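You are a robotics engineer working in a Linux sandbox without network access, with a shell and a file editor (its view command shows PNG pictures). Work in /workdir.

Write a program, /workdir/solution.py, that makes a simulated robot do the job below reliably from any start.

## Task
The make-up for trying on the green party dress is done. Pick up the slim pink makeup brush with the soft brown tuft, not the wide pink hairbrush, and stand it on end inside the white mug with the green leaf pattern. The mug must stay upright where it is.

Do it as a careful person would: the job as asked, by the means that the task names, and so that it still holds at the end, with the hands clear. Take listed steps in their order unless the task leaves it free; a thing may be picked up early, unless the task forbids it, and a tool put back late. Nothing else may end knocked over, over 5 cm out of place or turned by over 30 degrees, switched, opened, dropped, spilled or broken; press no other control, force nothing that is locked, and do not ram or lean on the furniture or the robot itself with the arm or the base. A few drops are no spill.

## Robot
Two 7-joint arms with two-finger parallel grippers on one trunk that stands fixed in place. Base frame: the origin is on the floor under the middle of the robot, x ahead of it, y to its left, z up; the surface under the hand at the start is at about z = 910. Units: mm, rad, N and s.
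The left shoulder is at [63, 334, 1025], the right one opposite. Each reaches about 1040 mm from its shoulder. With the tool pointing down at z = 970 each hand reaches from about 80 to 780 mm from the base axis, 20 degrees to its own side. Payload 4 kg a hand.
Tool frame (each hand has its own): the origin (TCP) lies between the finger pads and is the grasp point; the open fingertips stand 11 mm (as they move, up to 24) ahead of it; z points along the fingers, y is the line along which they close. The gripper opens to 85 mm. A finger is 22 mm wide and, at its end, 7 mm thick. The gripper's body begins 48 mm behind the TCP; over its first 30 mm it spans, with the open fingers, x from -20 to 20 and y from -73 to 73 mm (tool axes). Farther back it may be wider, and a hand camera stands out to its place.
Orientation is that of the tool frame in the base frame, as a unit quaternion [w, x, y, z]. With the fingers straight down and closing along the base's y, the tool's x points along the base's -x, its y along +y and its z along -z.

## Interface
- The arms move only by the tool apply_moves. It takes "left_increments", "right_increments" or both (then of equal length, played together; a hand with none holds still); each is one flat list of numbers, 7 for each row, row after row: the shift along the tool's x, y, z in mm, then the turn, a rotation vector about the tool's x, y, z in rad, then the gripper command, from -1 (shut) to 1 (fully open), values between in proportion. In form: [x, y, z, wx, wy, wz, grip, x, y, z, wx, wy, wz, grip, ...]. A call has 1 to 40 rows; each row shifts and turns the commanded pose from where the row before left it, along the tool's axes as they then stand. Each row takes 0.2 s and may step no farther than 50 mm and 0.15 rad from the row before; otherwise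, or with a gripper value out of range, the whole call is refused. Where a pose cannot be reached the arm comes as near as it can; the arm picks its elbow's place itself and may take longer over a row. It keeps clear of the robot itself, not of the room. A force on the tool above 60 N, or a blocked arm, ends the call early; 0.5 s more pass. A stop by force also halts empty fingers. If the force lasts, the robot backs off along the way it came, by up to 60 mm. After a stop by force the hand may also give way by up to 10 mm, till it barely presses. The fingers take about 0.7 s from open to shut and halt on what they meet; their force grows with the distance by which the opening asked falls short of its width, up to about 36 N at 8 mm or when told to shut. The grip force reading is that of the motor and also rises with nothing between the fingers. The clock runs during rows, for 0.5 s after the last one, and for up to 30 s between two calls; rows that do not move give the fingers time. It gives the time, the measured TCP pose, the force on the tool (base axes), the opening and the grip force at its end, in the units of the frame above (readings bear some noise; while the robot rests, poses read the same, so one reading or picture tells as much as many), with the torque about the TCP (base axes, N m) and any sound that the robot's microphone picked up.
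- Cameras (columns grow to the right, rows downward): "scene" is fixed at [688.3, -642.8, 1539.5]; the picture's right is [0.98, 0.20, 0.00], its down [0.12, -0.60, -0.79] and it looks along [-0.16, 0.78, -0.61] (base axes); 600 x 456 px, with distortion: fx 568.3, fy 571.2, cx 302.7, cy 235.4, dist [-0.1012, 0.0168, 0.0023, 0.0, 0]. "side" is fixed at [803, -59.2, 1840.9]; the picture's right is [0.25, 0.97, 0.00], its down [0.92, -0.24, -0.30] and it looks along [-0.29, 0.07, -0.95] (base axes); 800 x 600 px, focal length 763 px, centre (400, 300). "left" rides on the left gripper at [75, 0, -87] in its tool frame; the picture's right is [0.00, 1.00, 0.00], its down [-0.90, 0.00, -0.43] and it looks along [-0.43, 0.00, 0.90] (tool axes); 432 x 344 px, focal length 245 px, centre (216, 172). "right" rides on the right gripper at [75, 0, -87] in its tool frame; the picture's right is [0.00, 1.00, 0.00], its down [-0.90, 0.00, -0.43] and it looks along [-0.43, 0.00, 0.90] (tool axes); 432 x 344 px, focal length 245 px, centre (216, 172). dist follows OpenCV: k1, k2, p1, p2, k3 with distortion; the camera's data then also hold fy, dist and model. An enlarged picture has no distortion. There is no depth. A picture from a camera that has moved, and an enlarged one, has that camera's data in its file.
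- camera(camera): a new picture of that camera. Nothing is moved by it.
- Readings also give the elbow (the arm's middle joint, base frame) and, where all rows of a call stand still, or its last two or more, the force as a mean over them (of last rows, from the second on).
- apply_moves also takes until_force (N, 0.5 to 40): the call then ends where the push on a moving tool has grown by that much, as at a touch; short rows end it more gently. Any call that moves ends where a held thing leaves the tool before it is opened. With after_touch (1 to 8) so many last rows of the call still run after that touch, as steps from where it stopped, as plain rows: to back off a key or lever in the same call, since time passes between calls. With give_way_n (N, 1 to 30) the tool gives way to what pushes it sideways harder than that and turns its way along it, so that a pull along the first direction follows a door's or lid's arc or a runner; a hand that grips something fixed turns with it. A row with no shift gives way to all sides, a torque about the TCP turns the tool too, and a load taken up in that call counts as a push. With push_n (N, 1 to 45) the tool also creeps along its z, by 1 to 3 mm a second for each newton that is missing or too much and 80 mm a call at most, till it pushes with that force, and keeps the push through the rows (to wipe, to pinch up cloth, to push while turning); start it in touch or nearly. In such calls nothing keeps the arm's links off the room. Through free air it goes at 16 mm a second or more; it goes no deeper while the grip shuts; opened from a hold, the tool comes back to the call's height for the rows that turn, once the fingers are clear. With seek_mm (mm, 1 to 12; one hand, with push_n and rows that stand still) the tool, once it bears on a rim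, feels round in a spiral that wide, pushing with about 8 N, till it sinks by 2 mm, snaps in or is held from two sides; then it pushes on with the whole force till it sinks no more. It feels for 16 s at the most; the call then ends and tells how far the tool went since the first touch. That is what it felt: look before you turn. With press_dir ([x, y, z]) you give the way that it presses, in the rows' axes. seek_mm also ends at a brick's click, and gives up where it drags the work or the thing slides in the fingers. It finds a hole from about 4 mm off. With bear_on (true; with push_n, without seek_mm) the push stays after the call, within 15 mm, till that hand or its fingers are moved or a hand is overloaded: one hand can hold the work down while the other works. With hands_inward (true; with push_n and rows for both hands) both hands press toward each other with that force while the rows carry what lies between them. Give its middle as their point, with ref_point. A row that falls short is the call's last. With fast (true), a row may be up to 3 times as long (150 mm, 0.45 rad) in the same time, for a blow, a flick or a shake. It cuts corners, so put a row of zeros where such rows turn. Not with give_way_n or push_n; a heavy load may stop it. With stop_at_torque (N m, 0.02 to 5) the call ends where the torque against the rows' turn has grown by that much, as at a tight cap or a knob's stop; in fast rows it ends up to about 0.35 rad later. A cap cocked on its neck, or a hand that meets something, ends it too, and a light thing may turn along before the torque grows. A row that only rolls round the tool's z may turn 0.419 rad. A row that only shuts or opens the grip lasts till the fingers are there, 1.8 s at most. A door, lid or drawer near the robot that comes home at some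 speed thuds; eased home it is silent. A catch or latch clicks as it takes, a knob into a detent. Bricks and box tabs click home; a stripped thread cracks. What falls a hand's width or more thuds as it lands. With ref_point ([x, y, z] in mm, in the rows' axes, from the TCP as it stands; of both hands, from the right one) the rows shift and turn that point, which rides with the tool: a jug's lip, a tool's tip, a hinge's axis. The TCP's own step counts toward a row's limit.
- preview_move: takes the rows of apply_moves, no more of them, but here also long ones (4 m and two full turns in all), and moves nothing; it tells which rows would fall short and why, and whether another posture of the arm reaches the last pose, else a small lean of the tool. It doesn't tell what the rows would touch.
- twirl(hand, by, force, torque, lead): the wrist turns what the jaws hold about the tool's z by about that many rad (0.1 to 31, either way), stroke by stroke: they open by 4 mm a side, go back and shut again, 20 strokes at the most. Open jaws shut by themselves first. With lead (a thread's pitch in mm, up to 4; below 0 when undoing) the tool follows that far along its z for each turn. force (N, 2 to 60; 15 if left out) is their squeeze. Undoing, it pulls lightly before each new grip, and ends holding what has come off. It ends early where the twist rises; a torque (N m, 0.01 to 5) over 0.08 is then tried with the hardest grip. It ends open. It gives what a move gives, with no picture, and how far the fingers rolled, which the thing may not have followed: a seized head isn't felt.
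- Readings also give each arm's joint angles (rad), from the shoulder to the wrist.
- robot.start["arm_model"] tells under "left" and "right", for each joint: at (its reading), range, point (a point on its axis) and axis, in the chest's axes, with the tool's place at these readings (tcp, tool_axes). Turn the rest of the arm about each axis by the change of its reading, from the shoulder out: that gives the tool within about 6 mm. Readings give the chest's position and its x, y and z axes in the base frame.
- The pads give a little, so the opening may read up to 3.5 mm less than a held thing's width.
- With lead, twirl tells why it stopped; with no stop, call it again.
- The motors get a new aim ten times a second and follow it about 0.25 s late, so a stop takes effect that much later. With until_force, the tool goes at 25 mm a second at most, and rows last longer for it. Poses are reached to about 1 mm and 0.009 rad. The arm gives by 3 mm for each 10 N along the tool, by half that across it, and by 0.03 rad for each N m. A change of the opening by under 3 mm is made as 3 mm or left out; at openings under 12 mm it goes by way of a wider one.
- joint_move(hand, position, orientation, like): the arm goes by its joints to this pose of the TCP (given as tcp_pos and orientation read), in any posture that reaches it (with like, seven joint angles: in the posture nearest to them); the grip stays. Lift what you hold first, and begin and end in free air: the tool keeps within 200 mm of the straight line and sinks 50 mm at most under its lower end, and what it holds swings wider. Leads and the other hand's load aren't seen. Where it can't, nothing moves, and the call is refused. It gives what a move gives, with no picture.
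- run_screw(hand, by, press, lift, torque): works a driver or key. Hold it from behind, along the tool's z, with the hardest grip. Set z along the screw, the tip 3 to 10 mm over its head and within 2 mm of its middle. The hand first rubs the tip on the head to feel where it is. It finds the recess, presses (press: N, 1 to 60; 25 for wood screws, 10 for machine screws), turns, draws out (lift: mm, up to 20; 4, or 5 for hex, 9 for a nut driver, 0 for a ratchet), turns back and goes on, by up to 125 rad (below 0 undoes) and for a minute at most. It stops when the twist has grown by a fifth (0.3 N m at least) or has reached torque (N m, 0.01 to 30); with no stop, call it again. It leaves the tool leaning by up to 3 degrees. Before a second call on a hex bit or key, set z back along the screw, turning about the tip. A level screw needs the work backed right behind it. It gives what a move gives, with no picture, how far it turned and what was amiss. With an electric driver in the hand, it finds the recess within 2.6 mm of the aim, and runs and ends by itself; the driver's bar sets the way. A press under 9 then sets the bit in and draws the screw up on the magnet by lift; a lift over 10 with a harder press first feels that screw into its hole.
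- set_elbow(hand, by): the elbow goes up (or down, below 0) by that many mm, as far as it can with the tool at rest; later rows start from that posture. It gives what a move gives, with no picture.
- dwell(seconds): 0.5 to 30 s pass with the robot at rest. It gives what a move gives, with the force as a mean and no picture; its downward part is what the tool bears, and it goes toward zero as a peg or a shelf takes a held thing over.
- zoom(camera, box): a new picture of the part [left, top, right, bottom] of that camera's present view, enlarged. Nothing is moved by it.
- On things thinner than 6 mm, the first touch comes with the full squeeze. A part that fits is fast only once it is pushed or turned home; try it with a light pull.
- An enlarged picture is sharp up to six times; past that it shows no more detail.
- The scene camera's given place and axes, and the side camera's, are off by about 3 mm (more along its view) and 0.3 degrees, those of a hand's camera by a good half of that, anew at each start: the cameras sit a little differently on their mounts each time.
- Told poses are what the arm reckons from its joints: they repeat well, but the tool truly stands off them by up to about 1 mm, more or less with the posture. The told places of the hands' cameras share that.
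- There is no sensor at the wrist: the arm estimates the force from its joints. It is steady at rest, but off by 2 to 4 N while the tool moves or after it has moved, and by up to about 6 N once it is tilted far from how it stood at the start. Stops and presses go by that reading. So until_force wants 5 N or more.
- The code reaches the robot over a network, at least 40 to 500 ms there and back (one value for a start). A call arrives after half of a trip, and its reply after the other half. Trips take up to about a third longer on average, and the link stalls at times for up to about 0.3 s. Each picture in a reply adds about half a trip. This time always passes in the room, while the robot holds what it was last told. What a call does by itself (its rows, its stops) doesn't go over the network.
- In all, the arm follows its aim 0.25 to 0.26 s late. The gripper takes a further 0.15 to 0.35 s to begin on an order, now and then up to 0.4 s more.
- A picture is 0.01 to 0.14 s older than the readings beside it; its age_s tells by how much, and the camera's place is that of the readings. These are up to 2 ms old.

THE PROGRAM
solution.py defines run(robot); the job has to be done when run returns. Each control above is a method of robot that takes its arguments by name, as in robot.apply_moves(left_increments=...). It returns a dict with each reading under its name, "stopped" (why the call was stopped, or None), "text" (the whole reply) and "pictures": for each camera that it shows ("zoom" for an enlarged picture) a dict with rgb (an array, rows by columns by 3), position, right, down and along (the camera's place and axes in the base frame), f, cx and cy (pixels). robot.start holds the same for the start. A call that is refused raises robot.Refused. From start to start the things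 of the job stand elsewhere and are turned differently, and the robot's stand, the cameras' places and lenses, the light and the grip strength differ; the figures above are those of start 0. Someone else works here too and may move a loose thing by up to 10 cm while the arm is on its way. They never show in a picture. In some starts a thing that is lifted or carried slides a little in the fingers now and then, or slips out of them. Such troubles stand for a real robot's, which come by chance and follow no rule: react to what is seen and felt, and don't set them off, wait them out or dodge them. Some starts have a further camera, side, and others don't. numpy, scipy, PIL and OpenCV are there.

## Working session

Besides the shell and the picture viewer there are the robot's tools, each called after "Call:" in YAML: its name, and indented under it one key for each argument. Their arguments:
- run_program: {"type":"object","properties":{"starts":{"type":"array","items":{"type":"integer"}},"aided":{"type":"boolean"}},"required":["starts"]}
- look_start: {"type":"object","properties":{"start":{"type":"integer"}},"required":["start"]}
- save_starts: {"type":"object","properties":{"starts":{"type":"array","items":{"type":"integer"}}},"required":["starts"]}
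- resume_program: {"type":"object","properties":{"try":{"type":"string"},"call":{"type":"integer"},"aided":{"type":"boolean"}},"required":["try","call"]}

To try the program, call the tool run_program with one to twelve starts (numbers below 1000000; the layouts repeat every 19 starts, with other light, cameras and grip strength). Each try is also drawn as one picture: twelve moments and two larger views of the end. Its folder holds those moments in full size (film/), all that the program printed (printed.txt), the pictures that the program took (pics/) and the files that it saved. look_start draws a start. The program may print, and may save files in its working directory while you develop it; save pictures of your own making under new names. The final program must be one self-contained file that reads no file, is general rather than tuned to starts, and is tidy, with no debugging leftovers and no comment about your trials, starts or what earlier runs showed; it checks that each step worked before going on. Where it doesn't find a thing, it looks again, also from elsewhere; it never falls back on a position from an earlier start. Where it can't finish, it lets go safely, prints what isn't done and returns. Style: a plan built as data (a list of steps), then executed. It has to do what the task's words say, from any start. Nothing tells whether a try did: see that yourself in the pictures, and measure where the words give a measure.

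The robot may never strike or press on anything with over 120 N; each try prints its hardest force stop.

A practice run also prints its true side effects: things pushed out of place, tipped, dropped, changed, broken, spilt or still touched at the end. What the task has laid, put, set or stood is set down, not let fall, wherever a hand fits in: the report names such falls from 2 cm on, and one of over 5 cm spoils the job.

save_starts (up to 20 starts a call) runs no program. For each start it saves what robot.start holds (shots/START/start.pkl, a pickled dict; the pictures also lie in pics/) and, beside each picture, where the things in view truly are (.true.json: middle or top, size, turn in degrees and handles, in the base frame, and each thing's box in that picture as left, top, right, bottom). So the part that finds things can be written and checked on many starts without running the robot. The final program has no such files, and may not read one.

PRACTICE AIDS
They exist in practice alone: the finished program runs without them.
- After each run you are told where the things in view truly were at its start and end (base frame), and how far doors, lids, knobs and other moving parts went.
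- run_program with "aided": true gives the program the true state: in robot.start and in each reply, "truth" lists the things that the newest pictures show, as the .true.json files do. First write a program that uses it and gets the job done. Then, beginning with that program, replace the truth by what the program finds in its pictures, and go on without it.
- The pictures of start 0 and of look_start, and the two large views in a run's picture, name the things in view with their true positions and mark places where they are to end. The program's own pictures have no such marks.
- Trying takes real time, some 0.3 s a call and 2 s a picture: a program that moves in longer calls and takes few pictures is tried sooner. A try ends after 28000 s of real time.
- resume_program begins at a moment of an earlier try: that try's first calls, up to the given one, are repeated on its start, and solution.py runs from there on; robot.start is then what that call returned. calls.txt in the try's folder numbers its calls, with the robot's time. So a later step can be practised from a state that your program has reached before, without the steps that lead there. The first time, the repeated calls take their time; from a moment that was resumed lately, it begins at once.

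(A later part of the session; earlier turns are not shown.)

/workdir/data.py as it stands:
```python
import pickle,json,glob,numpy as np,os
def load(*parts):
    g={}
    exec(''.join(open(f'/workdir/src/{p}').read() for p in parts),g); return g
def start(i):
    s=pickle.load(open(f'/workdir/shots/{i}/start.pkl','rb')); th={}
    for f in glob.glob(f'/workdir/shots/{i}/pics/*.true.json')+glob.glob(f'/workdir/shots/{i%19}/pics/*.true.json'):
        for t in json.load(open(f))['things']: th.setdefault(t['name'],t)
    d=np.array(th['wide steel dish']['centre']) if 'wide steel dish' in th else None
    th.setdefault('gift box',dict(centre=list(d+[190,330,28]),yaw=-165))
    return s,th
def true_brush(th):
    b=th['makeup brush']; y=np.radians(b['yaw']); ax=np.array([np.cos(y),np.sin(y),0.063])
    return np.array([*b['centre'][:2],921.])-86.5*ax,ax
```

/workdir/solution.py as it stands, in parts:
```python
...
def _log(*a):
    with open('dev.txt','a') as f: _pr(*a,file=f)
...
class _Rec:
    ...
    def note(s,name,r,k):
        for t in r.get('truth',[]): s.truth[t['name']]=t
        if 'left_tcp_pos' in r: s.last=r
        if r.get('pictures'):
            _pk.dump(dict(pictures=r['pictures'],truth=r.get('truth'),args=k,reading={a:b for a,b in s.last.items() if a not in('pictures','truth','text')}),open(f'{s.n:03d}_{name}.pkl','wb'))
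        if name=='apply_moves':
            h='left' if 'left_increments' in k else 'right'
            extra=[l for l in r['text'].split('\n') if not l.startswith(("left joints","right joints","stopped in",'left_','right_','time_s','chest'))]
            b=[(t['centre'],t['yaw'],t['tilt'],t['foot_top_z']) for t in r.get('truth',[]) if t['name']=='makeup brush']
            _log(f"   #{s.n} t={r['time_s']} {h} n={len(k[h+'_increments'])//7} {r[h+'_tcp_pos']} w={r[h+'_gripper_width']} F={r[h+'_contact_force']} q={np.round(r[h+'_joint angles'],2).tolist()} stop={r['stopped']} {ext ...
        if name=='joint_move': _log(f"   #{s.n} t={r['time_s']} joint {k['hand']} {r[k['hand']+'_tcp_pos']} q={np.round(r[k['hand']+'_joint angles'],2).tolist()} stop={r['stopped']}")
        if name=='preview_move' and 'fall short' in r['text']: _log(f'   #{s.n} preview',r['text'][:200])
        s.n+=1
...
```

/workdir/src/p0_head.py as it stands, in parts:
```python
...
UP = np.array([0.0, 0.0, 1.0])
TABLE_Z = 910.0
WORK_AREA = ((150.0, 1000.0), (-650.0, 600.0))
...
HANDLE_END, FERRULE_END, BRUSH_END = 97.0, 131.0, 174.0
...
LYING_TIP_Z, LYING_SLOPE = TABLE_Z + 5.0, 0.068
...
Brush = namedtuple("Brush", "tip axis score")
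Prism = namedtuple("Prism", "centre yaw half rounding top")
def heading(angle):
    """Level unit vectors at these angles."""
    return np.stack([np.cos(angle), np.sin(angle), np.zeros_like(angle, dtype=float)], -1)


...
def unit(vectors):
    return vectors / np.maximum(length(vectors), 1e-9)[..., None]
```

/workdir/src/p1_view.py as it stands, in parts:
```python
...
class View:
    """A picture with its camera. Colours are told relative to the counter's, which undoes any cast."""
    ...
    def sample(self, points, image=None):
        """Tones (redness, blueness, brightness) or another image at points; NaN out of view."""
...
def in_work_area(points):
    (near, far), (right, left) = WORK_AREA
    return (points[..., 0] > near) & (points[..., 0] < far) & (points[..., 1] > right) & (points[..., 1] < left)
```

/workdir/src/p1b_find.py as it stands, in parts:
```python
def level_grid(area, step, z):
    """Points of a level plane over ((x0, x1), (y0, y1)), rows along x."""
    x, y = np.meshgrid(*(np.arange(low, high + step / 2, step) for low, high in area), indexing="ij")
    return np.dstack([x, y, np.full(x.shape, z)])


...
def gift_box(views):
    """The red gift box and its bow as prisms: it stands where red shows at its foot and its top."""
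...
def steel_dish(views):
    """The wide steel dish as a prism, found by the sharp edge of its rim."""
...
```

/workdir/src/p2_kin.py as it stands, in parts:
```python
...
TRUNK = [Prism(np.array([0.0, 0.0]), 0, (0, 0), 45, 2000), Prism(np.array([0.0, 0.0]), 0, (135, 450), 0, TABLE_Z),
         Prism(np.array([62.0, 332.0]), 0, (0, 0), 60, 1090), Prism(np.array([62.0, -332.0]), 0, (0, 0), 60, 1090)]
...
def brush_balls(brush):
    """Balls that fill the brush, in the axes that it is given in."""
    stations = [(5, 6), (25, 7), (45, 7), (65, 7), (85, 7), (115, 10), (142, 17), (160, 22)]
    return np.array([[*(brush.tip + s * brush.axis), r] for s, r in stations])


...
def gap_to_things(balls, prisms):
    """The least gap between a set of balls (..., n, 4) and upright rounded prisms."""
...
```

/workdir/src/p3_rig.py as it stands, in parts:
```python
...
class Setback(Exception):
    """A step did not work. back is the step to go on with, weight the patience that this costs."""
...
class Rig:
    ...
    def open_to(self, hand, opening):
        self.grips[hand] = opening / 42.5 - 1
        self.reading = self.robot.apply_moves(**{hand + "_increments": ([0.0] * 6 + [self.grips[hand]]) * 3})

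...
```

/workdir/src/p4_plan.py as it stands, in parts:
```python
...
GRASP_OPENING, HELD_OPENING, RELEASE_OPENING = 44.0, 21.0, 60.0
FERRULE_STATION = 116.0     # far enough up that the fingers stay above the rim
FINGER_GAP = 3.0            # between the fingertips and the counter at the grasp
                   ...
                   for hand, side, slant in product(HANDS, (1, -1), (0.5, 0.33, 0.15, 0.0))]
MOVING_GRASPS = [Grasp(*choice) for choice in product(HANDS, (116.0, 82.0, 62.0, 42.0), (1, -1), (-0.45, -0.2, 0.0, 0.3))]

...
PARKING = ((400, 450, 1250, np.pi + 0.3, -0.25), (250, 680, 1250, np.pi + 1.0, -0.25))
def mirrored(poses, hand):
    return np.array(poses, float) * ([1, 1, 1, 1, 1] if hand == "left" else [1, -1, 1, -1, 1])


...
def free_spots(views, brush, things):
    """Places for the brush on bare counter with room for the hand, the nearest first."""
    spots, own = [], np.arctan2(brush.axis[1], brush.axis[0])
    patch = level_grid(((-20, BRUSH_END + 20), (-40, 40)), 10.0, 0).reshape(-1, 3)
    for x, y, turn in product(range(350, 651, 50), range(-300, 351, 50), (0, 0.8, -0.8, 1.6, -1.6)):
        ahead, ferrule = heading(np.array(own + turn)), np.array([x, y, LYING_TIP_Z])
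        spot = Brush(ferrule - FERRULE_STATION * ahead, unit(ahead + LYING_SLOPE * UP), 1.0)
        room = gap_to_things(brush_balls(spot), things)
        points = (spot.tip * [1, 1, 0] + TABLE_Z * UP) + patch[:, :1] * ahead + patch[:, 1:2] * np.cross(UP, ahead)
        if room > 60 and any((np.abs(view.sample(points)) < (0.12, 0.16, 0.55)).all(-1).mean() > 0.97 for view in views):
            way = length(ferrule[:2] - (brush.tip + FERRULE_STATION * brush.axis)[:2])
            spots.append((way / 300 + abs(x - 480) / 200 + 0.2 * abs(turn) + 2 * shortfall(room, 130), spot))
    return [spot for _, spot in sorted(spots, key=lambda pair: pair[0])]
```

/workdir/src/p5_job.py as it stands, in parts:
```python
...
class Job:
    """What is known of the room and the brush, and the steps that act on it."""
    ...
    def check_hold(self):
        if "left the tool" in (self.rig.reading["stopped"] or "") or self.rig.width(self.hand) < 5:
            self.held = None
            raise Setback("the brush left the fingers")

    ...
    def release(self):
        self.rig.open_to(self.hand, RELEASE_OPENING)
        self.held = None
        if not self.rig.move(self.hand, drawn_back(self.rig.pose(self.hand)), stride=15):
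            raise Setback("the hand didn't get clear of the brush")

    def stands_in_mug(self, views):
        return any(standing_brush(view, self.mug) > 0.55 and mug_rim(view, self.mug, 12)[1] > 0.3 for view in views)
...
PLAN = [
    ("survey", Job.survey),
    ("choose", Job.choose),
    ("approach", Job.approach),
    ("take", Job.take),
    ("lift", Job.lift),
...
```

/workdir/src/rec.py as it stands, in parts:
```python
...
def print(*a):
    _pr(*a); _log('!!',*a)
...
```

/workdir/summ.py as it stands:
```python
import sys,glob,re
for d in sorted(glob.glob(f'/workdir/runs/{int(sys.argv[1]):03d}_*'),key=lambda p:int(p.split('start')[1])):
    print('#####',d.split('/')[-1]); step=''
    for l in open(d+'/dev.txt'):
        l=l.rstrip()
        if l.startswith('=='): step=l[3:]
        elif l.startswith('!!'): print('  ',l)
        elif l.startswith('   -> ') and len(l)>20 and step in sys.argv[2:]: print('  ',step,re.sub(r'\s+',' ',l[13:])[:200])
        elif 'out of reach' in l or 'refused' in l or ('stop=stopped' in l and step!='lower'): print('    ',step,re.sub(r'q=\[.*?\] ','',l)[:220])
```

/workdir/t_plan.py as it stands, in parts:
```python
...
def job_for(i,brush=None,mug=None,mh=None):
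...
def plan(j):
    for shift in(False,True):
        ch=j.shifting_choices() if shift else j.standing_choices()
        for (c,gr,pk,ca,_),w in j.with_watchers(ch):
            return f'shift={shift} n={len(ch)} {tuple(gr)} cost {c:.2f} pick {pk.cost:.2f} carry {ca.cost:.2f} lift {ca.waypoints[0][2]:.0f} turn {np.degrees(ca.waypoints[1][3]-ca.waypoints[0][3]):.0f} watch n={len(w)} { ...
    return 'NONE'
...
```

View /workdir/runs/010_start19/film.png

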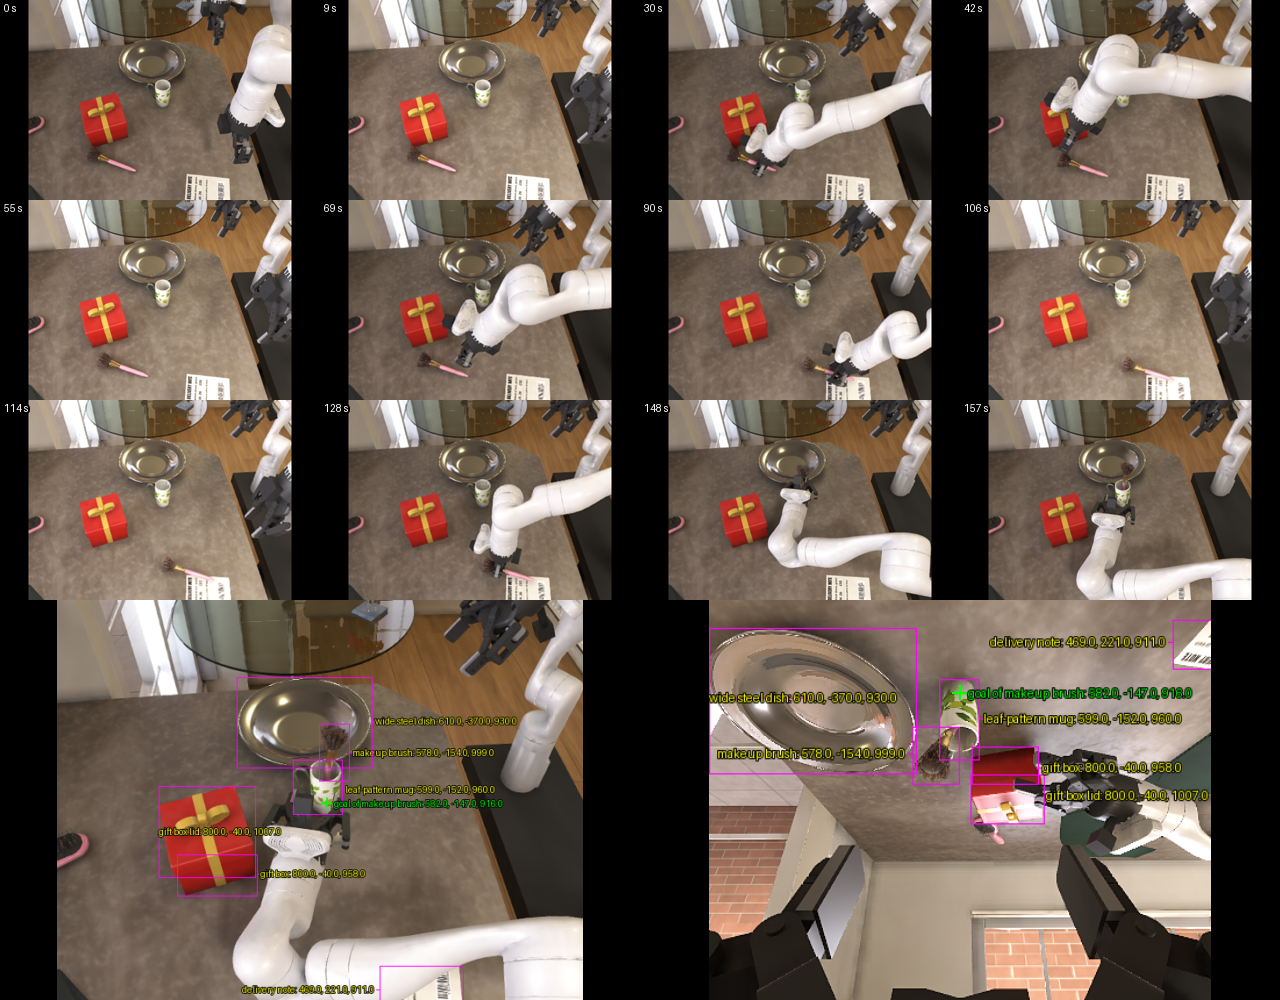

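```bash
cd /workdir && cat > t_rand.py <<'E'
from t_plan import *
import sys
from multiprocessing import Pool
def case(seed):
    rng=np.random.default_rng(seed); i=seed%19
    j,th=job_for(i); b0=j.brush; m0=j.mug.copy()
    while True:
        j.mug=m0.copy(); j.brush=b0
        if seed%5==4:
            j.mug=m0+rng.uniform(40,100)*heading(np.array(rng.uniform(0,6.28)))[:2]; j.mug_handle+=rng.uniform(-.7,.7)
            hb=np.array([[*j.mug,940,31],[*(j.mug+50*heading(j.mug_handle)[:2]),960,16]])
            if gap_to_things(hb,j.others)<5 or j.mug[0]<230: continue
        else:
            c=b0.tip+87*b0.axis+rng.uniform(40,100)*heading(np.array(rng.uniform(0,6.28))); y=np.arctan2(b0.axis[1],b0.axis[0])+rng.uniform(-.7,.7)
            ax=unit(heading(np.array(y))+LYING_SLOPE*UP); j.brush=Brush(c-87*ax,ax,1)
        if gap_to_things(brush_balls(j.brush),j.things)>2 and brush_balls(j.brush)[:,0].min()>170: break
    t=time.time(); r=plan(j)
    return f"{seed} L{i} c={(j.brush.tip+87*j.brush.axis)[:2].round()} yaw={np.degrees(np.arctan2(j.brush.axis[1],j.brush.axis[0])):.0f} mug={j.mug.round()} gap={gap_to_things(brush_balls(j.brush),j.things):.0f} {r[:75]} {time.time()-t:.0f}s"
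if __name__=='__main__':
    seeds=[int(a) for a in sys.argv[1:]] or range(190)
    with Pool(2) as p:
        for r in p.imap(case,seeds): print(r,flush=True)
E
OMP_NUM_THREADS=1 timeout 560 python3 t_rand.py > rand.txt; wc -l rand.txt; grep -c "shift=False" rand.txt; grep -v "shift=False" rand.txt | cut -c1-170
```

```text
190 rand.txt
173
0 L0 c=[765. 181.] yaw=-61 mug=[ 582. -147.] gap=57 shift=True n=16 ('left', 82.0, -1, -0.45) cost 3.02 pick 1.49 carry 0.63 li 3s
5 L5 c=[360. -36.] yaw=-13 mug=[ 434. -130.] gap=25 shift=True n=192 ('left', 82.0, 1, -0.2) cost 1.95 pick 0.52 carry 0.78 lif 6s
19 L0 c=[774. 104.] yaw=-24 mug=[ 640. -176.] gap=5 shift=True n=20 ('left', 82.0, -1, -0.45) cost 3.93 pick 1.32 carry 1.71 li 2s
33 L14 c=[309.  15.] yaw=-169 mug=[ 287. -124.] gap=46 shift=True n=204 ('left', 82.0, -1, -0.2) cost 1.39 pick 0.20 carry 0.54 li 7s
38 L0 c=[774. 173.] yaw=-6 mug=[ 582. -147.] gap=94 shift=True n=40 ('left', 82.0, -1, -0.45) cost 2.85 pick 1.29 carry 0.66 li 4s
57 L0 c=[695. 120.] yaw=3 mug=[ 582. -147.] gap=72 shift=True n=88 ('left', 116.0, 1, -0.45) cost 2.01 pick 0.50 carry 0.66 li 6s
76 L0 c=[862.  96.] yaw=-9 mug=[ 582. -147.] gap=41 shift=True n=8 ('left', 42.0, -1, -0.45) cost 6.59 pick 3.27 carry 1.42 lif 2s
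90 L14 c=[344. -14.] yaw=159 mug=[ 287. -124.] gap=48 shift=True n=208 ('left', 82.0, -1, -0.2) cost 1.72 pick 0.52 carry 0.55 li 6s
95 L0 c=[721. 137.] yaw=-26 mug=[ 582. -147.] gap=49 shift=True n=28 ('left', 82.0, -1, -0.2) cost 2.53 pick 1.22 carry 0.66 lif 3s
98 L3 c=[ 426. -145.] yaw=-146 mug=[540.  -4.] gap=25 shift=True n=28 ('right', 42.0, 1, 0.0) cost 4.85 pick 2.61 carry 0.79 lift 3s
100 L5 c=[348. -62.] yaw=4 mug=[ 434. -130.] gap=21 shift=True n=144 ('left', 62.0, 1, -0.2) cost 2.20 pick 0.31 carry 0.74 lif 5s
111 L16 c=[386.  -2.] yaw=-23 mug=[416.  77.] gap=47 shift=True n=46 ('right', 42.0, 1, -0.45) cost 4.16 pick 0.68 carry 1.58 li 3s
114 L0 c=[774. 104.] yaw=-24 mug=[634. -82.] gap=5 shift=True n=20 ('left', 82.0, -1, -0.45) cost 3.93 pick 1.32 carry 1.71 li 3s
133 L0 c=[676.  96.] yaw=-35 mug=[ 582. -147.] gap=13 shift=True n=36 ('left', 82.0, -1, -0.2) cost 3.01 pick 1.07 carry 1.29 lif 3s
152 L0 c=[771. 157.] yaw=-60 mug=[ 582. -147.] gap=32 shift=True n=16 ('left', 82.0, -1, -0.45) cost 3.34 pick 1.52 carry 0.92 li 3s
171 L0 c=[715. 126.] yaw=8 mug=[ 582. -147.] gap=78 shift=True n=80 ('left', 116.0, 1, -0.45) cost 2.00 pick 0.50 carry 0.65 li 6s
183 L12 c=[484. -65.] yaw=-21 mug=[ 469. -160.] gap=16 shift=True n=144 ('left', 62.0, 1, -0.45) cost 2.61 pick 0.33 carry 0.88 li 5s
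```

```bash
cd /workdir && cat > t_spots.py <<'E'
from held_data import *
from matplotlib.path import Path
E
cat > t_spots.py <<'E'
from held_data import *
tiles=[]
for d in ['runs/010_start19','runs/008_start0','runs/009_start5','runs/010_start17','runs/008_start12','runs/009_start7']:
    fs=[f for f in sorted(glob.glob(d+'/*_camera.pkl'))][:2]
    row=[]
    for f in fs:
        r=pickle.load(open(f,'rb')); v=View(list(r['pictures'].values())[0])
        G=level_grid(((250,750),(-400,450)),4.0,TABLE_Z); T=v.sample(G)
        im=np.nan_to_num(v.sample(G,v.rgb)).astype('u1')
        b=np.nan_to_num(T[...,2],nan=-3).astype('f4'); rough=cv2.morphologyEx(b,cv2.MORPH_GRADIENT,np.ones((3,3)))
        bare=(np.abs(T)<(0.12,0.16,0.55)).all(-1)
        row+= [im,np.dstack([bare*255,(rough<0.2)*255,(rough<.3)*255]).astype('u1')]
    tiles.append(np.hstack(row))
cv2.imwrite('v.png',cv2.resize(np.vstack(tiles)[...,::-1],None,fx=1.3,fy=1.3))
E
python3 t_spots.py
```

```text
(no output)
```

View /workdir/v.png

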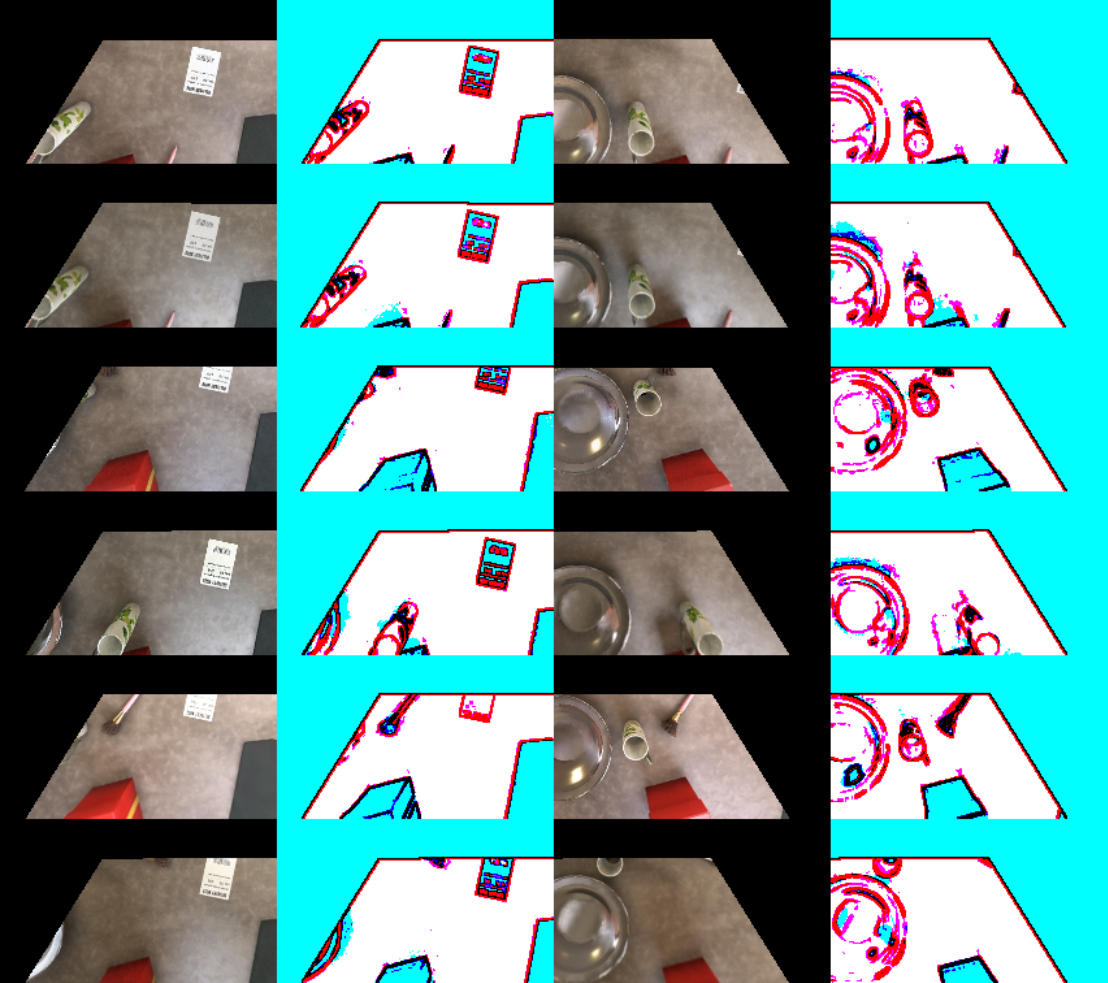

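```bash
cd /workdir && python3 - <<'E'
def sub(f,a,b,n=1):
    s=open(f).read(); assert s.count(a)>=1,(f,a); open(f,'w').write(s.replace(a,b))
f='src/p1b_find.py'
s=open(f).read().rstrip('\n')+'''


def bare_counter(views):
    """A test that tells whether all of some points lie on counter that shows plain and smooth."""
    step = 4.0
    grid = level_grid(WORK_AREA, step, TABLE_Z)
    bare = np.zeros(grid.shape[:2], bool)
    for view in views:
        tones = np.nan_to_num(view.sample(grid), nan=-3.0)
        smooth = cv2.morphologyEx(tones[..., 2], cv2.MORPH_GRADIENT, np.ones((3, 3))) < 0.3
        bare |= smooth & (np.abs(tones) < (0.14, 0.2, 0.6)).all(-1)

    def holds(points):
        rows, columns = ((points[:, :2] - grid[0, 0, :2]) / step).astype(int).T
        return in_work_area(points).all() and bare[rows, columns].all()

    return holds


'''
open(f,'w').write(s)
f='src/p4_plan.py'
sub(f,"""    spots, own = [], np.arctan2(brush.axis[1], brush.axis[0])
    patch = level_grid(((-20, BRUSH_END + 20), (-40, 40)), 10.0, 0).reshape(-1, 3)
""","""    spots, own, is_bare = [], np.arctan2(brush.axis[1], brush.axis[0]), bare_counter(views)
    along, aside, _ = level_grid(((-15, BRUSH_END + 10), (-35, 35)), 7.0, 0).reshape(-1, 3).T
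""")
sub(f,"""        points = (spot.tip * [1, 1, 0] + TABLE_Z * UP) + patch[:, :1] * ahead + patch[:, 1:2] * np.cross(UP, ahead)
        if room > 60 and any((np.abs(view.sample(points)) < (0.12, 0.16, 0.55)).all(-1).mean() > 0.97 for view in views):
""","""        if room > 60 and is_bare(spot.tip + np.outer(along, ahead) + np.outer(aside, np.cross(UP, ahead))):
""")
sub(f,"product(range(350, 651, 50), range(-300, 351, 50), (0, 0.8, -0.8, 1.6, -1.6))","product(range(320, 661, 34), range(-300, 421, 40), (0, 0.6, -0.6, 1.2, -1.2, 1.8, -1.8))")
sub(f,"FERRULE_STATION = 116.0 ","FERRULE_STATION = 118.0 ")
sub(f,"(116.0, 82.0, 62.0, 42.0)","(FERRULE_STATION, 82.0, 62.0, 42.0)")
f='src/p5_job.py'
sub(f,"""            raise Setback("the hand didn't get clear of the brush")
""","""            raise Setback("the hand didn't get clear of the brush")
        self.rig.shift(self.hand, [0, 0, 50], stride=25)
""")
E
cat > t_spots.py <<'E'
from held_data import *
g=load('p0_head.py','p1_view.py','p1b_find.py','p2_kin.py','p3_rig.py','p4_plan.py');globals().update(g)
import time
for d in sorted(glob.glob('runs/00[89]*')+glob.glob('runs/010*')):
    rs=[pickle.load(open(f,'rb')) for f in sorted(glob.glob(d+'/*_camera.pkl'))[:4]]
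    vs=[View(list(r['pictures'].values())[0]) for r in rs]
    T={t['name']:t for r in rs for t in r['truth']}
    b=max([x for x in map(lying_brush,vs) if x],key=lambda b:b.score); m=np.array(T['leaf mug']['top'][:2])
    th=TRUNK+gift_box(vs)+steel_dish(vs)+[Prism(m,0,(0,0),55,1010)]
    t=time.time(); sp=free_spots(vs[:2],b,th); n=T['delivery note']['centre']
    note=[Prism(np.array(n[:2]),np.radians(-12),(70,45),0,2000)]
    print(d[5:],len(sp),'min gap to note %.0f'%min([gap_to_things(brush_balls(s),note) for s in sp],default=999),'%.1fs'%(time.time()-t),end=' | ')
E
python3 t_spots.py
cat > src/inject.py <<'E'
_MODES=eval(open('/workdir/modes.txt').read()) if False else MODES_HERE
def _inject(robot):
    T={t['name']:t for t in robot.start.get('truth',[])}
    key=round(robot.start['left_tcp_pos'][0]),round(robot.start['left_tcp_pos'][1])
    mode=min(_MODES,key=lambda m:np.hypot(m[0]-key[0],m[1]-key[1]))[2]; _log('!! mode',mode)
    state={'n':0}
    def once(name,before):
        i=[n for n,_ in PLAN].index(name); f=PLAN[i][1]; done=[]
        def g(job):
            if not done: done.append(1); before(job)
            return f(job)
        PLAN[i]=(name,g)
    if mode=='mug':
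        real=Job.check_mug
        def a(job): job.mug=job.mug+[-40,70]; Job.check_mug=lambda s:0.0
        def b(job): Job.check_mug=real
        once('choose',a); once('aim',b)
    if mode=='drop':
        def d(job): job.rig.shift(job.hand,[0,70,0]); job.rig.open_to(job.hand,50); job.rig.open_to(job.hand,0); job.check_hold()
        once('aim',d)
    if mode=='dropin':
        def d(job): job.rig.open_to(job.hand,50); job.rig.robot.dwell(seconds=1); job.rig.open_to(job.hand,0); job.check_hold()
        once('lower',d)
    if mode=='park':
        global watching_poses
        watching_poses=lambda hand,mug,yaw:(mirrored(PARKING,hand),np.zeros(2))
    if mode=='giveup':
        def d(job): raise Setback('injected',weight=99)
        once('aim',d)
    if mode=='rim':
        def d(job): job.mug=job.mug+[0,30]
        once('lower',d)
    if mode=='noside':
        once('survey',lambda job:(job.fixed_cameras.remove('side'),job.first_views.pop()))
_run2=run
def run(robot):
    _inject(robot); _run2(robot)
E
cat > inj.py <<'E'
import sys,subprocess
from data import *
M=[]
for a in sys.argv[1:]:
    i,m=a.split(':'); p=start(int(i))[0]['left_tcp_pos']; M.append((p[0],p[1],m))
subprocess.run(['sh','build.sh','dev'])
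s=open('src/inject.py').read().split('\n',1)[1]
open('solution.py','a').write(f'\n_MODES={M!r}\n'+s); print(M)
E
echo; python3 inj.py 21:mug 27:drop 33:dropin 28:park 35:giveup 37:rim
```

```text
008_start0 125 min gap to note 12 0.3s | 008_start11 117 min gap to note 13 0.3s | 
1266 ../solution.py
[(312.4, 572.7, 'mug'), (340.1, 161.3, 'drop'), (363.3, 94.7, 'dropin'), (416.7, 349.4, 'park'), (347.4, 144.3, 'giveup'), (420.8, 184.3, 'rim')]Traceback (most recent call last):
  File "/workdir/t_spots.py", line 8, in <module>
    b=max([x for x in map(lying_brush,vs) if x],key=lambda b:b.score); m=np.array(T['leaf mug']['top'][:2])
                                                                                  ~^^^^^^^^^^^^
KeyError: 'leaf mug'
```

Call:
run_program:
  starts: [21,27,33,28,35,37]
  aided: true

```text
start 21: the program ran to its end; ended at 126 s after 90 calls; force stops 0; side effects: none; picture: runs/011_start21/film.png
truly, at the start (base frame, mm): makeup brush middle [522.0, 120.0, 926.0], turned -160.0 degrees; leaf mug top [515.0, -98.0, 916.0], turned -3.0 degrees; leaf-pattern mug middle [533.0, -99.0, 960.0], turned -3.0 degrees; wide steel dish middle [610.0, -320.0, 930.0], turned 180.0 degrees; delivery note middle [470.0, 270.0, 911.0], its own corners [[411.0, 328.0, 910.0], [392.0, 240.0, 910.0], [529.0, 211.0, 910.0], [548.0, 299.0, 910.0]], 100% lying open
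truly, at the end (base frame, mm): makeup brush middle [527.0, -109.0, 996.0], turned -56.0 degrees; leaf mug top [515.0, -98.0, 916.0], turned -2.0 degrees; leaf-pattern mug middle [533.0, -99.0, 960.0], turned -2.0 degrees; gift box lid middle [800.0, 10.0, 1007.0], turned -165.0 degrees; delivery note middle [470.0, 270.0, 911.0], its own corners [[411.0, 328.0, 910.0], [392.0, 240.0, 910.0], [529.0, 211.0, 910.0], [548.0, 299.0, 910.0]], 100% lying open; gift box middle [800.0, 10.0, 958.0], turned -165.0 degrees; wide steel dish middle [610.0, -320.0, 930.0], turned 180.0 degrees
truly, parts that move: cutlery chest top drawer slides from 0 (shut) to 400 (open) mm: 0 at the start, 0 to 0 on the way, 0 at the end
take: the brush doesn't show under the hand
carry: the brush left the fingers
Done: the makeup brush stands in the leaf mug.

start 27: the program ran to its end; ended at 833 s after 451 calls; force stops 0; side effects: makeup brush on the floor; picture: runs/011_start27/film.png
truly, at the start (base frame, mm): makeup brush middle [603.0, 11.0, 926.0], turned -158.0 degrees; leaf mug top [393.0, -48.0, 916.0], turned 121.0 degrees; leaf-pattern mug middle [384.0, -33.0, 960.0], turned 121.0 degrees; delivery note middle [470.0, 220.0, 911.0], its own corners [[411.0, 278.0, 910.0], [392.0, 190.0, 910.0], [529.0, 161.0, 910.0], [548.0, 249.0, 910.0]], 100% lying open; wide steel dish middle [610.0, -370.0, 930.0], turned 180.0 degrees; cutlery chest top drawer middle [491.0, 2.0, 770.0], slid to 0.0 (shut 0.0, open 400.0); gift box lid middle [800.0, -40.0, 1007.0], turned -165.0 degrees; gift box middle [800.0, -40.0, 958.0], turned -165.0 degrees
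truly, at the end (base frame, mm): makeup brush middle [299.0, 136.0, 8.0], turned 93.0 degrees; leaf mug top [393.0, -48.0, 916.0], turned 122.0 degrees; leaf-pattern mug middle [384.0, -33.0, 960.0], turned 122.0 degrees; delivery note middle [470.0, 220.0, 911.0], its own corners [[411.0, 278.0, 910.0], [392.0, 190.0, 910.0], [529.0, 161.0, 910.0], [548.0, 249.0, 910.0]], 100% lying open; gift box lid middle [800.0, -40.0, 1007.0], turned -165.0 degrees; cutlery chest top drawer middle [491.0, 2.0, 770.0], slid to 0.0 (shut 0.0, open 400.0); gift box middle [800.0, -40.0, 958.0], turned -165.0 degrees
truly, parts that move: cutlery chest top drawer slides from 0 (shut) to 400 (open) mm: 0 at the start, 0 to 0 on the way, 0 at the end; cutlery chest middle drawer slides from 0 (shut) to 400 (open) mm: 0 at the start, 0 to 0 on the way, 0 at the end
take: the brush doesn't show under the hand
take: the brush doesn't show under the hand
aim: the brush left the fingers
approach: the brush doesn't show under the hand
approach: the brush doesn't show under the hand
approach: the brush doesn't show under the hand
approach: the brush doesn't show under the hand
approach: the brush doesn't show under the hand
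approach: the brush doesn't show under the hand
approach: the brush doesn't show under the hand
approach: the brush doesn't show under the hand
approach: the brush doesn't show under the hand
approach: the brush doesn't show under the hand
approach: the brush doesn't show under the hand
approach: the brush doesn't show under the hand
approach: the brush doesn't show under the hand
approach: the brush doesn't show under the hand
approach: the brush doesn't show under the hand
approach: the brush doesn't show under the hand
approach: the brush doesn't show under the hand
approach: the brush doesn't show under the hand
approach: the brush doesn't show under the hand
approach: the brush doesn't show under the hand
approach: the brush doesn't show under the hand
Not done: the makeup brush doesn't stand in the leaf mug (approach: the brush doesn't show under the hand).

start 33: the program ran to its end; ended at 67 s after 55 calls; force stops 0; side effects: none; picture: runs/011_start33/film.png
truly, at the start (base frame, mm): makeup brush middle [370.0, 43.0, 926.0], turned 158.0 degrees; leaf mug top [287.0, -124.0, 916.0], turned 104.0 degrees; leaf-pattern mug middle [283.0, -107.0, 960.0], turned 104.0 degrees; wide steel dish middle [560.0, -270.0, 930.0], turned 180.0 degrees; delivery note middle [420.0, 320.0, 911.0], its own corners [[361.0, 378.0, 910.0], [342.0, 290.0, 910.0], [479.0, 261.0, 910.0], [498.0, 349.0, 910.0]], 100% lying open; cutlery chest top drawer middle [441.0, 102.0, 770.0], slid to 0.0 (shut 0.0, open 400.0); gift box lid middle [750.0, 60.0, 1007.0], turned -165.0 degrees
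truly, at the end (base frame, mm): makeup brush middle [277.0, -127.0, 999.0], turned -126.0 degrees; leaf mug top [287.0, -124.0, 916.0], turned 104.0 degrees; leaf-pattern mug middle [283.0, -106.0, 960.0], turned 104.0 degrees; delivery note middle [420.0, 320.0, 911.0], its own corners [[361.0, 378.0, 910.0], [342.0, 290.0, 910.0], [479.0, 261.0, 910.0], [498.0, 349.0, 910.0]], 100% lying open; wide steel dish middle [560.0, -270.0, 930.0], turned 180.0 degrees; gift box lid middle [750.0, 60.0, 1007.0], turned -165.0 degrees
truly, parts that move: cutlery chest top drawer slides from 0 (shut) to 400 (open) mm: 0 at the start, 0 to 0 on the way, 0 at the end; cutlery chest middle drawer slides from 0 (shut) to 400 (open) mm: 0 at the start, 0 to 0 on the way, 0 at the end
lower: the brush left the fingers
Done: the makeup brush stands in the leaf mug.

start 28: the program ran to its end; ended at 39 s after 31 calls; force stops 0; side effects: none; picture: runs/011_start28/film.png
truly, at the start (base frame, mm): makeup brush middle [334.0, 219.0, 926.0], turned -5.0 degrees; leaf mug top [428.0, -46.0, 916.0], turned 58.0 degrees; delivery note middle [370.0, 320.0, 911.0], its own corners [[311.0, 378.0, 910.0], [292.0, 290.0, 910.0], [429.0, 261.0, 910.0], [448.0, 349.0, 910.0]], 100% lying open; leaf-pattern mug middle [438.0, -31.0, 960.0], turned 58.0 degrees; wide steel dish middle [510.0, -270.0, 930.0], turned 180.0 degrees; gift box lid middle [700.0, 60.0, 1007.0], turned -165.0 degrees; cutlery chest top drawer middle [391.0, 102.0, 770.0], slid to 0.0 (shut 0.0, open 400.0); gift box middle [700.0, 60.0, 958.0], turned -165.0 degrees
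truly, at the end (base frame, mm): makeup brush middle [334.0, 219.0, 926.0], turned -5.0 degrees; leaf mug top [428.0, -46.0, 916.0], turned 58.0 degrees; leaf-pattern mug middle [438.0, -31.0, 960.0], turned 58.0 degrees; wide steel dish middle [510.0, -270.0, 930.0], turned 180.0 degrees; delivery note middle [370.0, 320.0, 911.0], its own corners [[311.0, 378.0, 910.0], [292.0, 290.0, 910.0], [429.0, 261.0, 910.0], [448.0, 349.0, 910.0]], 100% lying open; gift box lid middle [700.0, 60.0, 1007.0], turned -165.0 degrees; gift box middle [700.0, 60.0, 958.0], turned -165.0 degrees
truly, parts that move: cutlery chest top drawer slides from 0 (shut) to 400 (open) mm: 0 at the start, 0 to 0 on the way, 0 at the end
choose: no way to take the brush was found
choose: no way to take the brush was found
choose: no way to take the brush was found
choose: no way to take the brush was found
Not done: the makeup brush doesn't stand in the leaf mug (choose: no way to take the brush was found).

start 35: the program ran to its end; ended at 54 s after 30 calls; force stops 0; side effects: none; picture: runs/011_start35/film.png
truly, at the start (base frame, mm): makeup brush middle [362.0, -45.0, 926.0], turned -24.0 degrees; leaf mug top [416.0, 77.0, 916.0], turned -24.0 degrees; wide steel dish middle [510.0, -270.0, 930.0], turned 180.0 degrees; leaf-pattern mug middle [433.0, 70.0, 960.0], turned -24.0 degrees; delivery note middle [370.0, 320.0, 911.0], its own corners [[311.0, 378.0, 910.0], [292.0, 290.0, 910.0], [429.0, 261.0, 910.0], [448.0, 349.0, 910.0]], 100% lying open; gift box lid middle [700.0, 60.0, 1007.0], turned -165.0 degrees; gift box middle [700.0, 60.0, 958.0], turned -165.0 degrees; cutlery chest top drawer middle [391.0, 102.0, 770.0], slid to 0.0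 (shut 0.0, open 400.0)
truly, at the end (base frame, mm): makeup brush middle [424.0, 77.0, 999.0], turned 3.0 degrees; leaf mug top [416.0, 77.0, 916.0], turned -24.0 degrees; leaf-pattern mug middle [433.0, 70.0, 960.0], turned -24.0 degrees; delivery note middle [370.0, 320.0, 911.0], its own corners [[311.0, 378.0, 910.0], [292.0, 290.0, 910.0], [429.0, 261.0, 910.0], [448.0, 349.0, 910.0]], 100% lying open; gift box lid middle [700.0, 60.0, 1007.0], turned -165.0 degrees; cutlery chest top drawer middle [391.0, 102.0, 770.0], slid to 0.0 (shut 0.0, open 400.0); gift box middle [700.0, 60.0, 958.0], turned -165.0 degrees; wide steel dish middle [510.0, -270.0, 930.0], turned 180.0 degrees
truly, parts that move: cutlery chest top drawer slides from 0 (shut) to 400 (open) mm: 0 at the start, 0 to 0 on the way, 0 at the end
aim: injected
Not done: the makeup brush doesn't stand in the leaf mug (aim: injected).

start 37: the program ran to its end; ended at 64 s after 46 calls; force stops 0; side effects: none; picture: runs/011_start37/film.png
truly, at the start (base frame, mm): makeup brush middle [423.0, 120.0, 926.0], turned -109.0 degrees; leaf mug top [296.0, -40.0, 916.0], turned -119.0 degrees; leaf-pattern mug middle [287.0, -56.0, 960.0], turned -119.0 degrees; delivery note middle [420.0, 270.0, 911.0], its own corners [[361.0, 328.0, 910.0], [342.0, 240.0, 910.0], [479.0, 211.0, 910.0], [498.0, 299.0, 910.0]], 100% lying open; wide steel dish middle [560.0, -320.0, 930.0], turned 180.0 degrees; gift box lid middle [750.0, 10.0, 1007.0], turned -165.0 degrees; gift box middle [750.0, 10.0, 958.0], turned -165.0 degrees; cutlery chest top drawer middle [441.0, 52.0, 770.0], slid to 0.0 (shut 0.0, open 400.0)
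truly, at the end (base frame, mm): makeup brush middle [286.0, -34.0, 999.0], turned -153.0 degrees; leaf mug top [295.0, -35.0, 916.0], turned -117.0 degrees; leaf-pattern mug middle [287.0, -51.0, 960.0], turned -117.0 degrees; delivery note middle [420.0, 270.0, 911.0], its own corners [[361.0, 328.0, 910.0], [342.0, 240.0, 910.0], [479.0, 211.0, 910.0], [498.0, 299.0, 910.0]], 100% lying open; cutlery chest top drawer middle [441.0, 52.0, 770.0], slid to 0.0 (shut 0.0, open 400.0); gift box lid middle [750.0, 10.0, 1007.0], turned -165.0 degrees
truly, parts that move: cutlery chest top drawer slides from 0 (shut) to 400 (open) mm: 0 at the start, 0 to 0 on the way, 0 at the end; cutlery chest middle drawer slides from 0 (shut) to 400 (open) mm: 0 at the start, 0 to 0 on the way, 0 at the end
Done: the makeup brush stands in the leaf mug.
```

```bash
cd /workdir; echo --27; grep -v preview runs/011_start27/dev.txt | sed 's/q=\[[^]]*\]//; s/F=\[[^]]*\]//' | awk '/== aim/{p=1} p' | head -22 | cut -c1-230; grep -B2 -A0 "take: the brush" runs/011_start27/dev.txt | sed 's/q=\[[^]]*\]//; s/F=\[[^]]*\]//'| cut -c1-200; echo --28; head -16 runs/011_start28/dev.txt | cut -c1-220; echo --35; tail -12 runs/011_start35/dev.txt | sed 's/q=\[[^]]*\]//' | cut -c1-240; echo --21; python3 summ.py 11 survey aim | sed -n 1,12p | cut -c1-220
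```

```text
--27
   #15 t=19.2 left n=6 [573.1, -4.1, 972.6] w=44.0   stop=None [] [([603.0, 11.0, 926.0], -158.0, 0, [910.0, 941.0])]
   -> cpu 0.0 ferrule [579.6  -1.7 922.9] yaw -157.9 err along -3.0 side 2.9 true yaw -158.0
!! take: the brush doesn't show under the hand
--
   #38 t=44.5 left n=6 [571.6, -3.7, 972.7] w=44.5   stop=None [] [([603.0, 11.0, 926.0], -158.0, 0, [910.0, 941.0])]
   -> cpu 0.0 ferrule [579.2  -1.6 922.9] yaw -157.9 err along -2.7 side 2.7 true yaw -158.0
!! take: the brush doesn't show under the hand
--28
!! mode park
== survey
   #1 t=1.6 joint right [399.4, -190.4, 1230.5] q=[0.57, -0.08, 0.03, 1.4, 0.18, 1.51, 2.62] stop=None
   #2 t=2.7 left n=2 [416.4, 349.0, 1170.1] w=85.1 F=[-0.3, 1.3, -0.9] q=[2.02, -0.53, 1.36, 1.38, 0.53, 1.84, 2.6] stop=None [] [([334.0, 219.0, 926.0], -5.0, 0, [910.0, 941.0])]
   #3 t=7.4 joint left [399.9, 190.1, 1230.2] q=[0.6, -0.08, 0.06, 1.4, 0.18, 1.52, 2.62] stop=None
   -> cpu 0.6 ferrule [360.  220.3 922.9] yaw -5.0 err along -3.6 side 3.6 true yaw -5.0 mug [425.6 -46.9] err [-2.4 -0.9] handle 55 others [([690.0, 58.0], 12, 3.0), ([690.0, 58.0], 0, 48.0), ([504.0, -268.0], 0, 150.0)
== choose
   -> cpu 5.6
!! choose: no way to take the brush was found
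== survey
   #10 t=16.4 joint right [400.0, -190.0, 1229.9] q=[0.57, -0.08, 0.03, 1.4, 0.18, 1.51, 2.62] stop=None
   #11 t=17.4 joint left [399.7, 190.1, 1230.3] q=[0.6, -0.08, 0.06, 1.4, 0.18, 1.52, 2.62] stop=None
   -> cpu 0.5 ferrule [360.  220.3 922.9] yaw -5.0 err along -3.6 side 3.6 true yaw -5.0 mug [426.6 -47.4] err [-1.4 -1.4] handle 55 others [([694.0, 58.0], 15, 3.0), ([694.0, 58.0], 0, 48.0), ([504.0, -268.0], 0, 150.0)
== choose
   -> cpu 5.6
!! choose: no way to take the brush was found
--35
== lift
   #23 t=35.1 right n=3 [395.8, -58.6, 975.6] w=21.6 F=[0.2, -1.5, 0.7]  stop=None [] [([362.0, -44.0, 961.0], -23.0, 2, [945.0, 977.0])]
   -> cpu 0.0
== carry
   #26 t=40.9 right n=19 [410.4, 78.5, 1175.4] w=21.6 F=[-0.8, -0.2, -0.2]  stop=None [] [([418.0, 77.0, 1137.0], 3.0, 80, [1048.0, 1225.0])]
   -> cpu 0.1
!! aim: injected
   #27 t=48.0 right n=34 [411.1, 78.2, 1041.3] w=21.6 F=[0.0, -1.0, 0.8]  stop=stopped in row 19 (right hand): the force on the tool changed by as much as was asked; the commanded pose now lies on the row's line, as far along as the tool go
   #28 t=50.1 right n=3 [411.0, 78.2, 1041.3] w=44.0 F=[0.0, -0.6, 0.0]  stop=None [] [([424.0, 77.0, 999.0], 3.0, 65, [914.0, 1085.0])]
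   #29 t=51.6 right n=3 [314.8, 84.2, 1094.9] w=44.0 F=[1.0, 1.8, -0.3]  stop=None [] [([424.0, 77.0, 999.0], 3.0, 65, [914.0, 1085.0])]
   #30 t=53.5 right n=3 [315.2, 83.0, 1094.8] w=85.1 F=[3.1, 1.1, -0.5]  stop=None [] [([424.0, 77.0, 999.0], 3.0, 65, [914.0, 1085.0])]
!! Not done: the makeup brush doesn't stand in the leaf mug (aim: injected).
--21
##### 011_start21
   !! mode mug
   survey  ferrule [496.6 104.9 922.9] yaw -160.4 err along -0.4 side 5.6 true yaw -160.0 mug [512.5 -99.9] err [-2.5 -1.9] handle 0.0 others [([790.0, 10.0], 15, 3.0), ([790.0, 10.0], 0, 48.0), ([608.0, -316.0
   !! take: the brush doesn't show under the hand
   survey  ferrule [484.3 39.7 922.9] yaw -133.3 err along 1.7 side -0.4 true yaw -138.0 mug [512.2 -99.6] err [-2.8 -1.6] handle 0.0 others [([782.0, 10.0], 18, 3.0), ([782.0, 10.0], 0, 48.0), ([608.0, -316.0]
     carry    #43 t=65.1 left n=18 [483.9, 24.6, 1028.1] w=0.0 F=[0.5, 0.9, 0.0] stop=stopped in row 4 (left hand): the held thing left the tool; the commanded pose is now the measured one [] [([517.0, 72.0, 920.0], -137
   !! carry: the brush left the fingers
   survey  ferrule [494.2 57.9 922.9] yaw -133.4 err along -3.1 side -7.1 true yaw -137.0 mug [512. -99.3] err [-3. -1.3] handle 0.0 others [([786.0, 10.0], 15, 3.0), ([786.0, 10.0], 0, 48.0), ([608.0, -316.0],
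   aim  mug [ 511.4 -100. ] err [-3.6 -2. ] held [-103.1 0. 82.7] 57.4 tip [ 511. -95.1 1031.9]
   !! Done: the makeup brush stands in the leaf mug.
##### 011_start27
   !! mode drop
```

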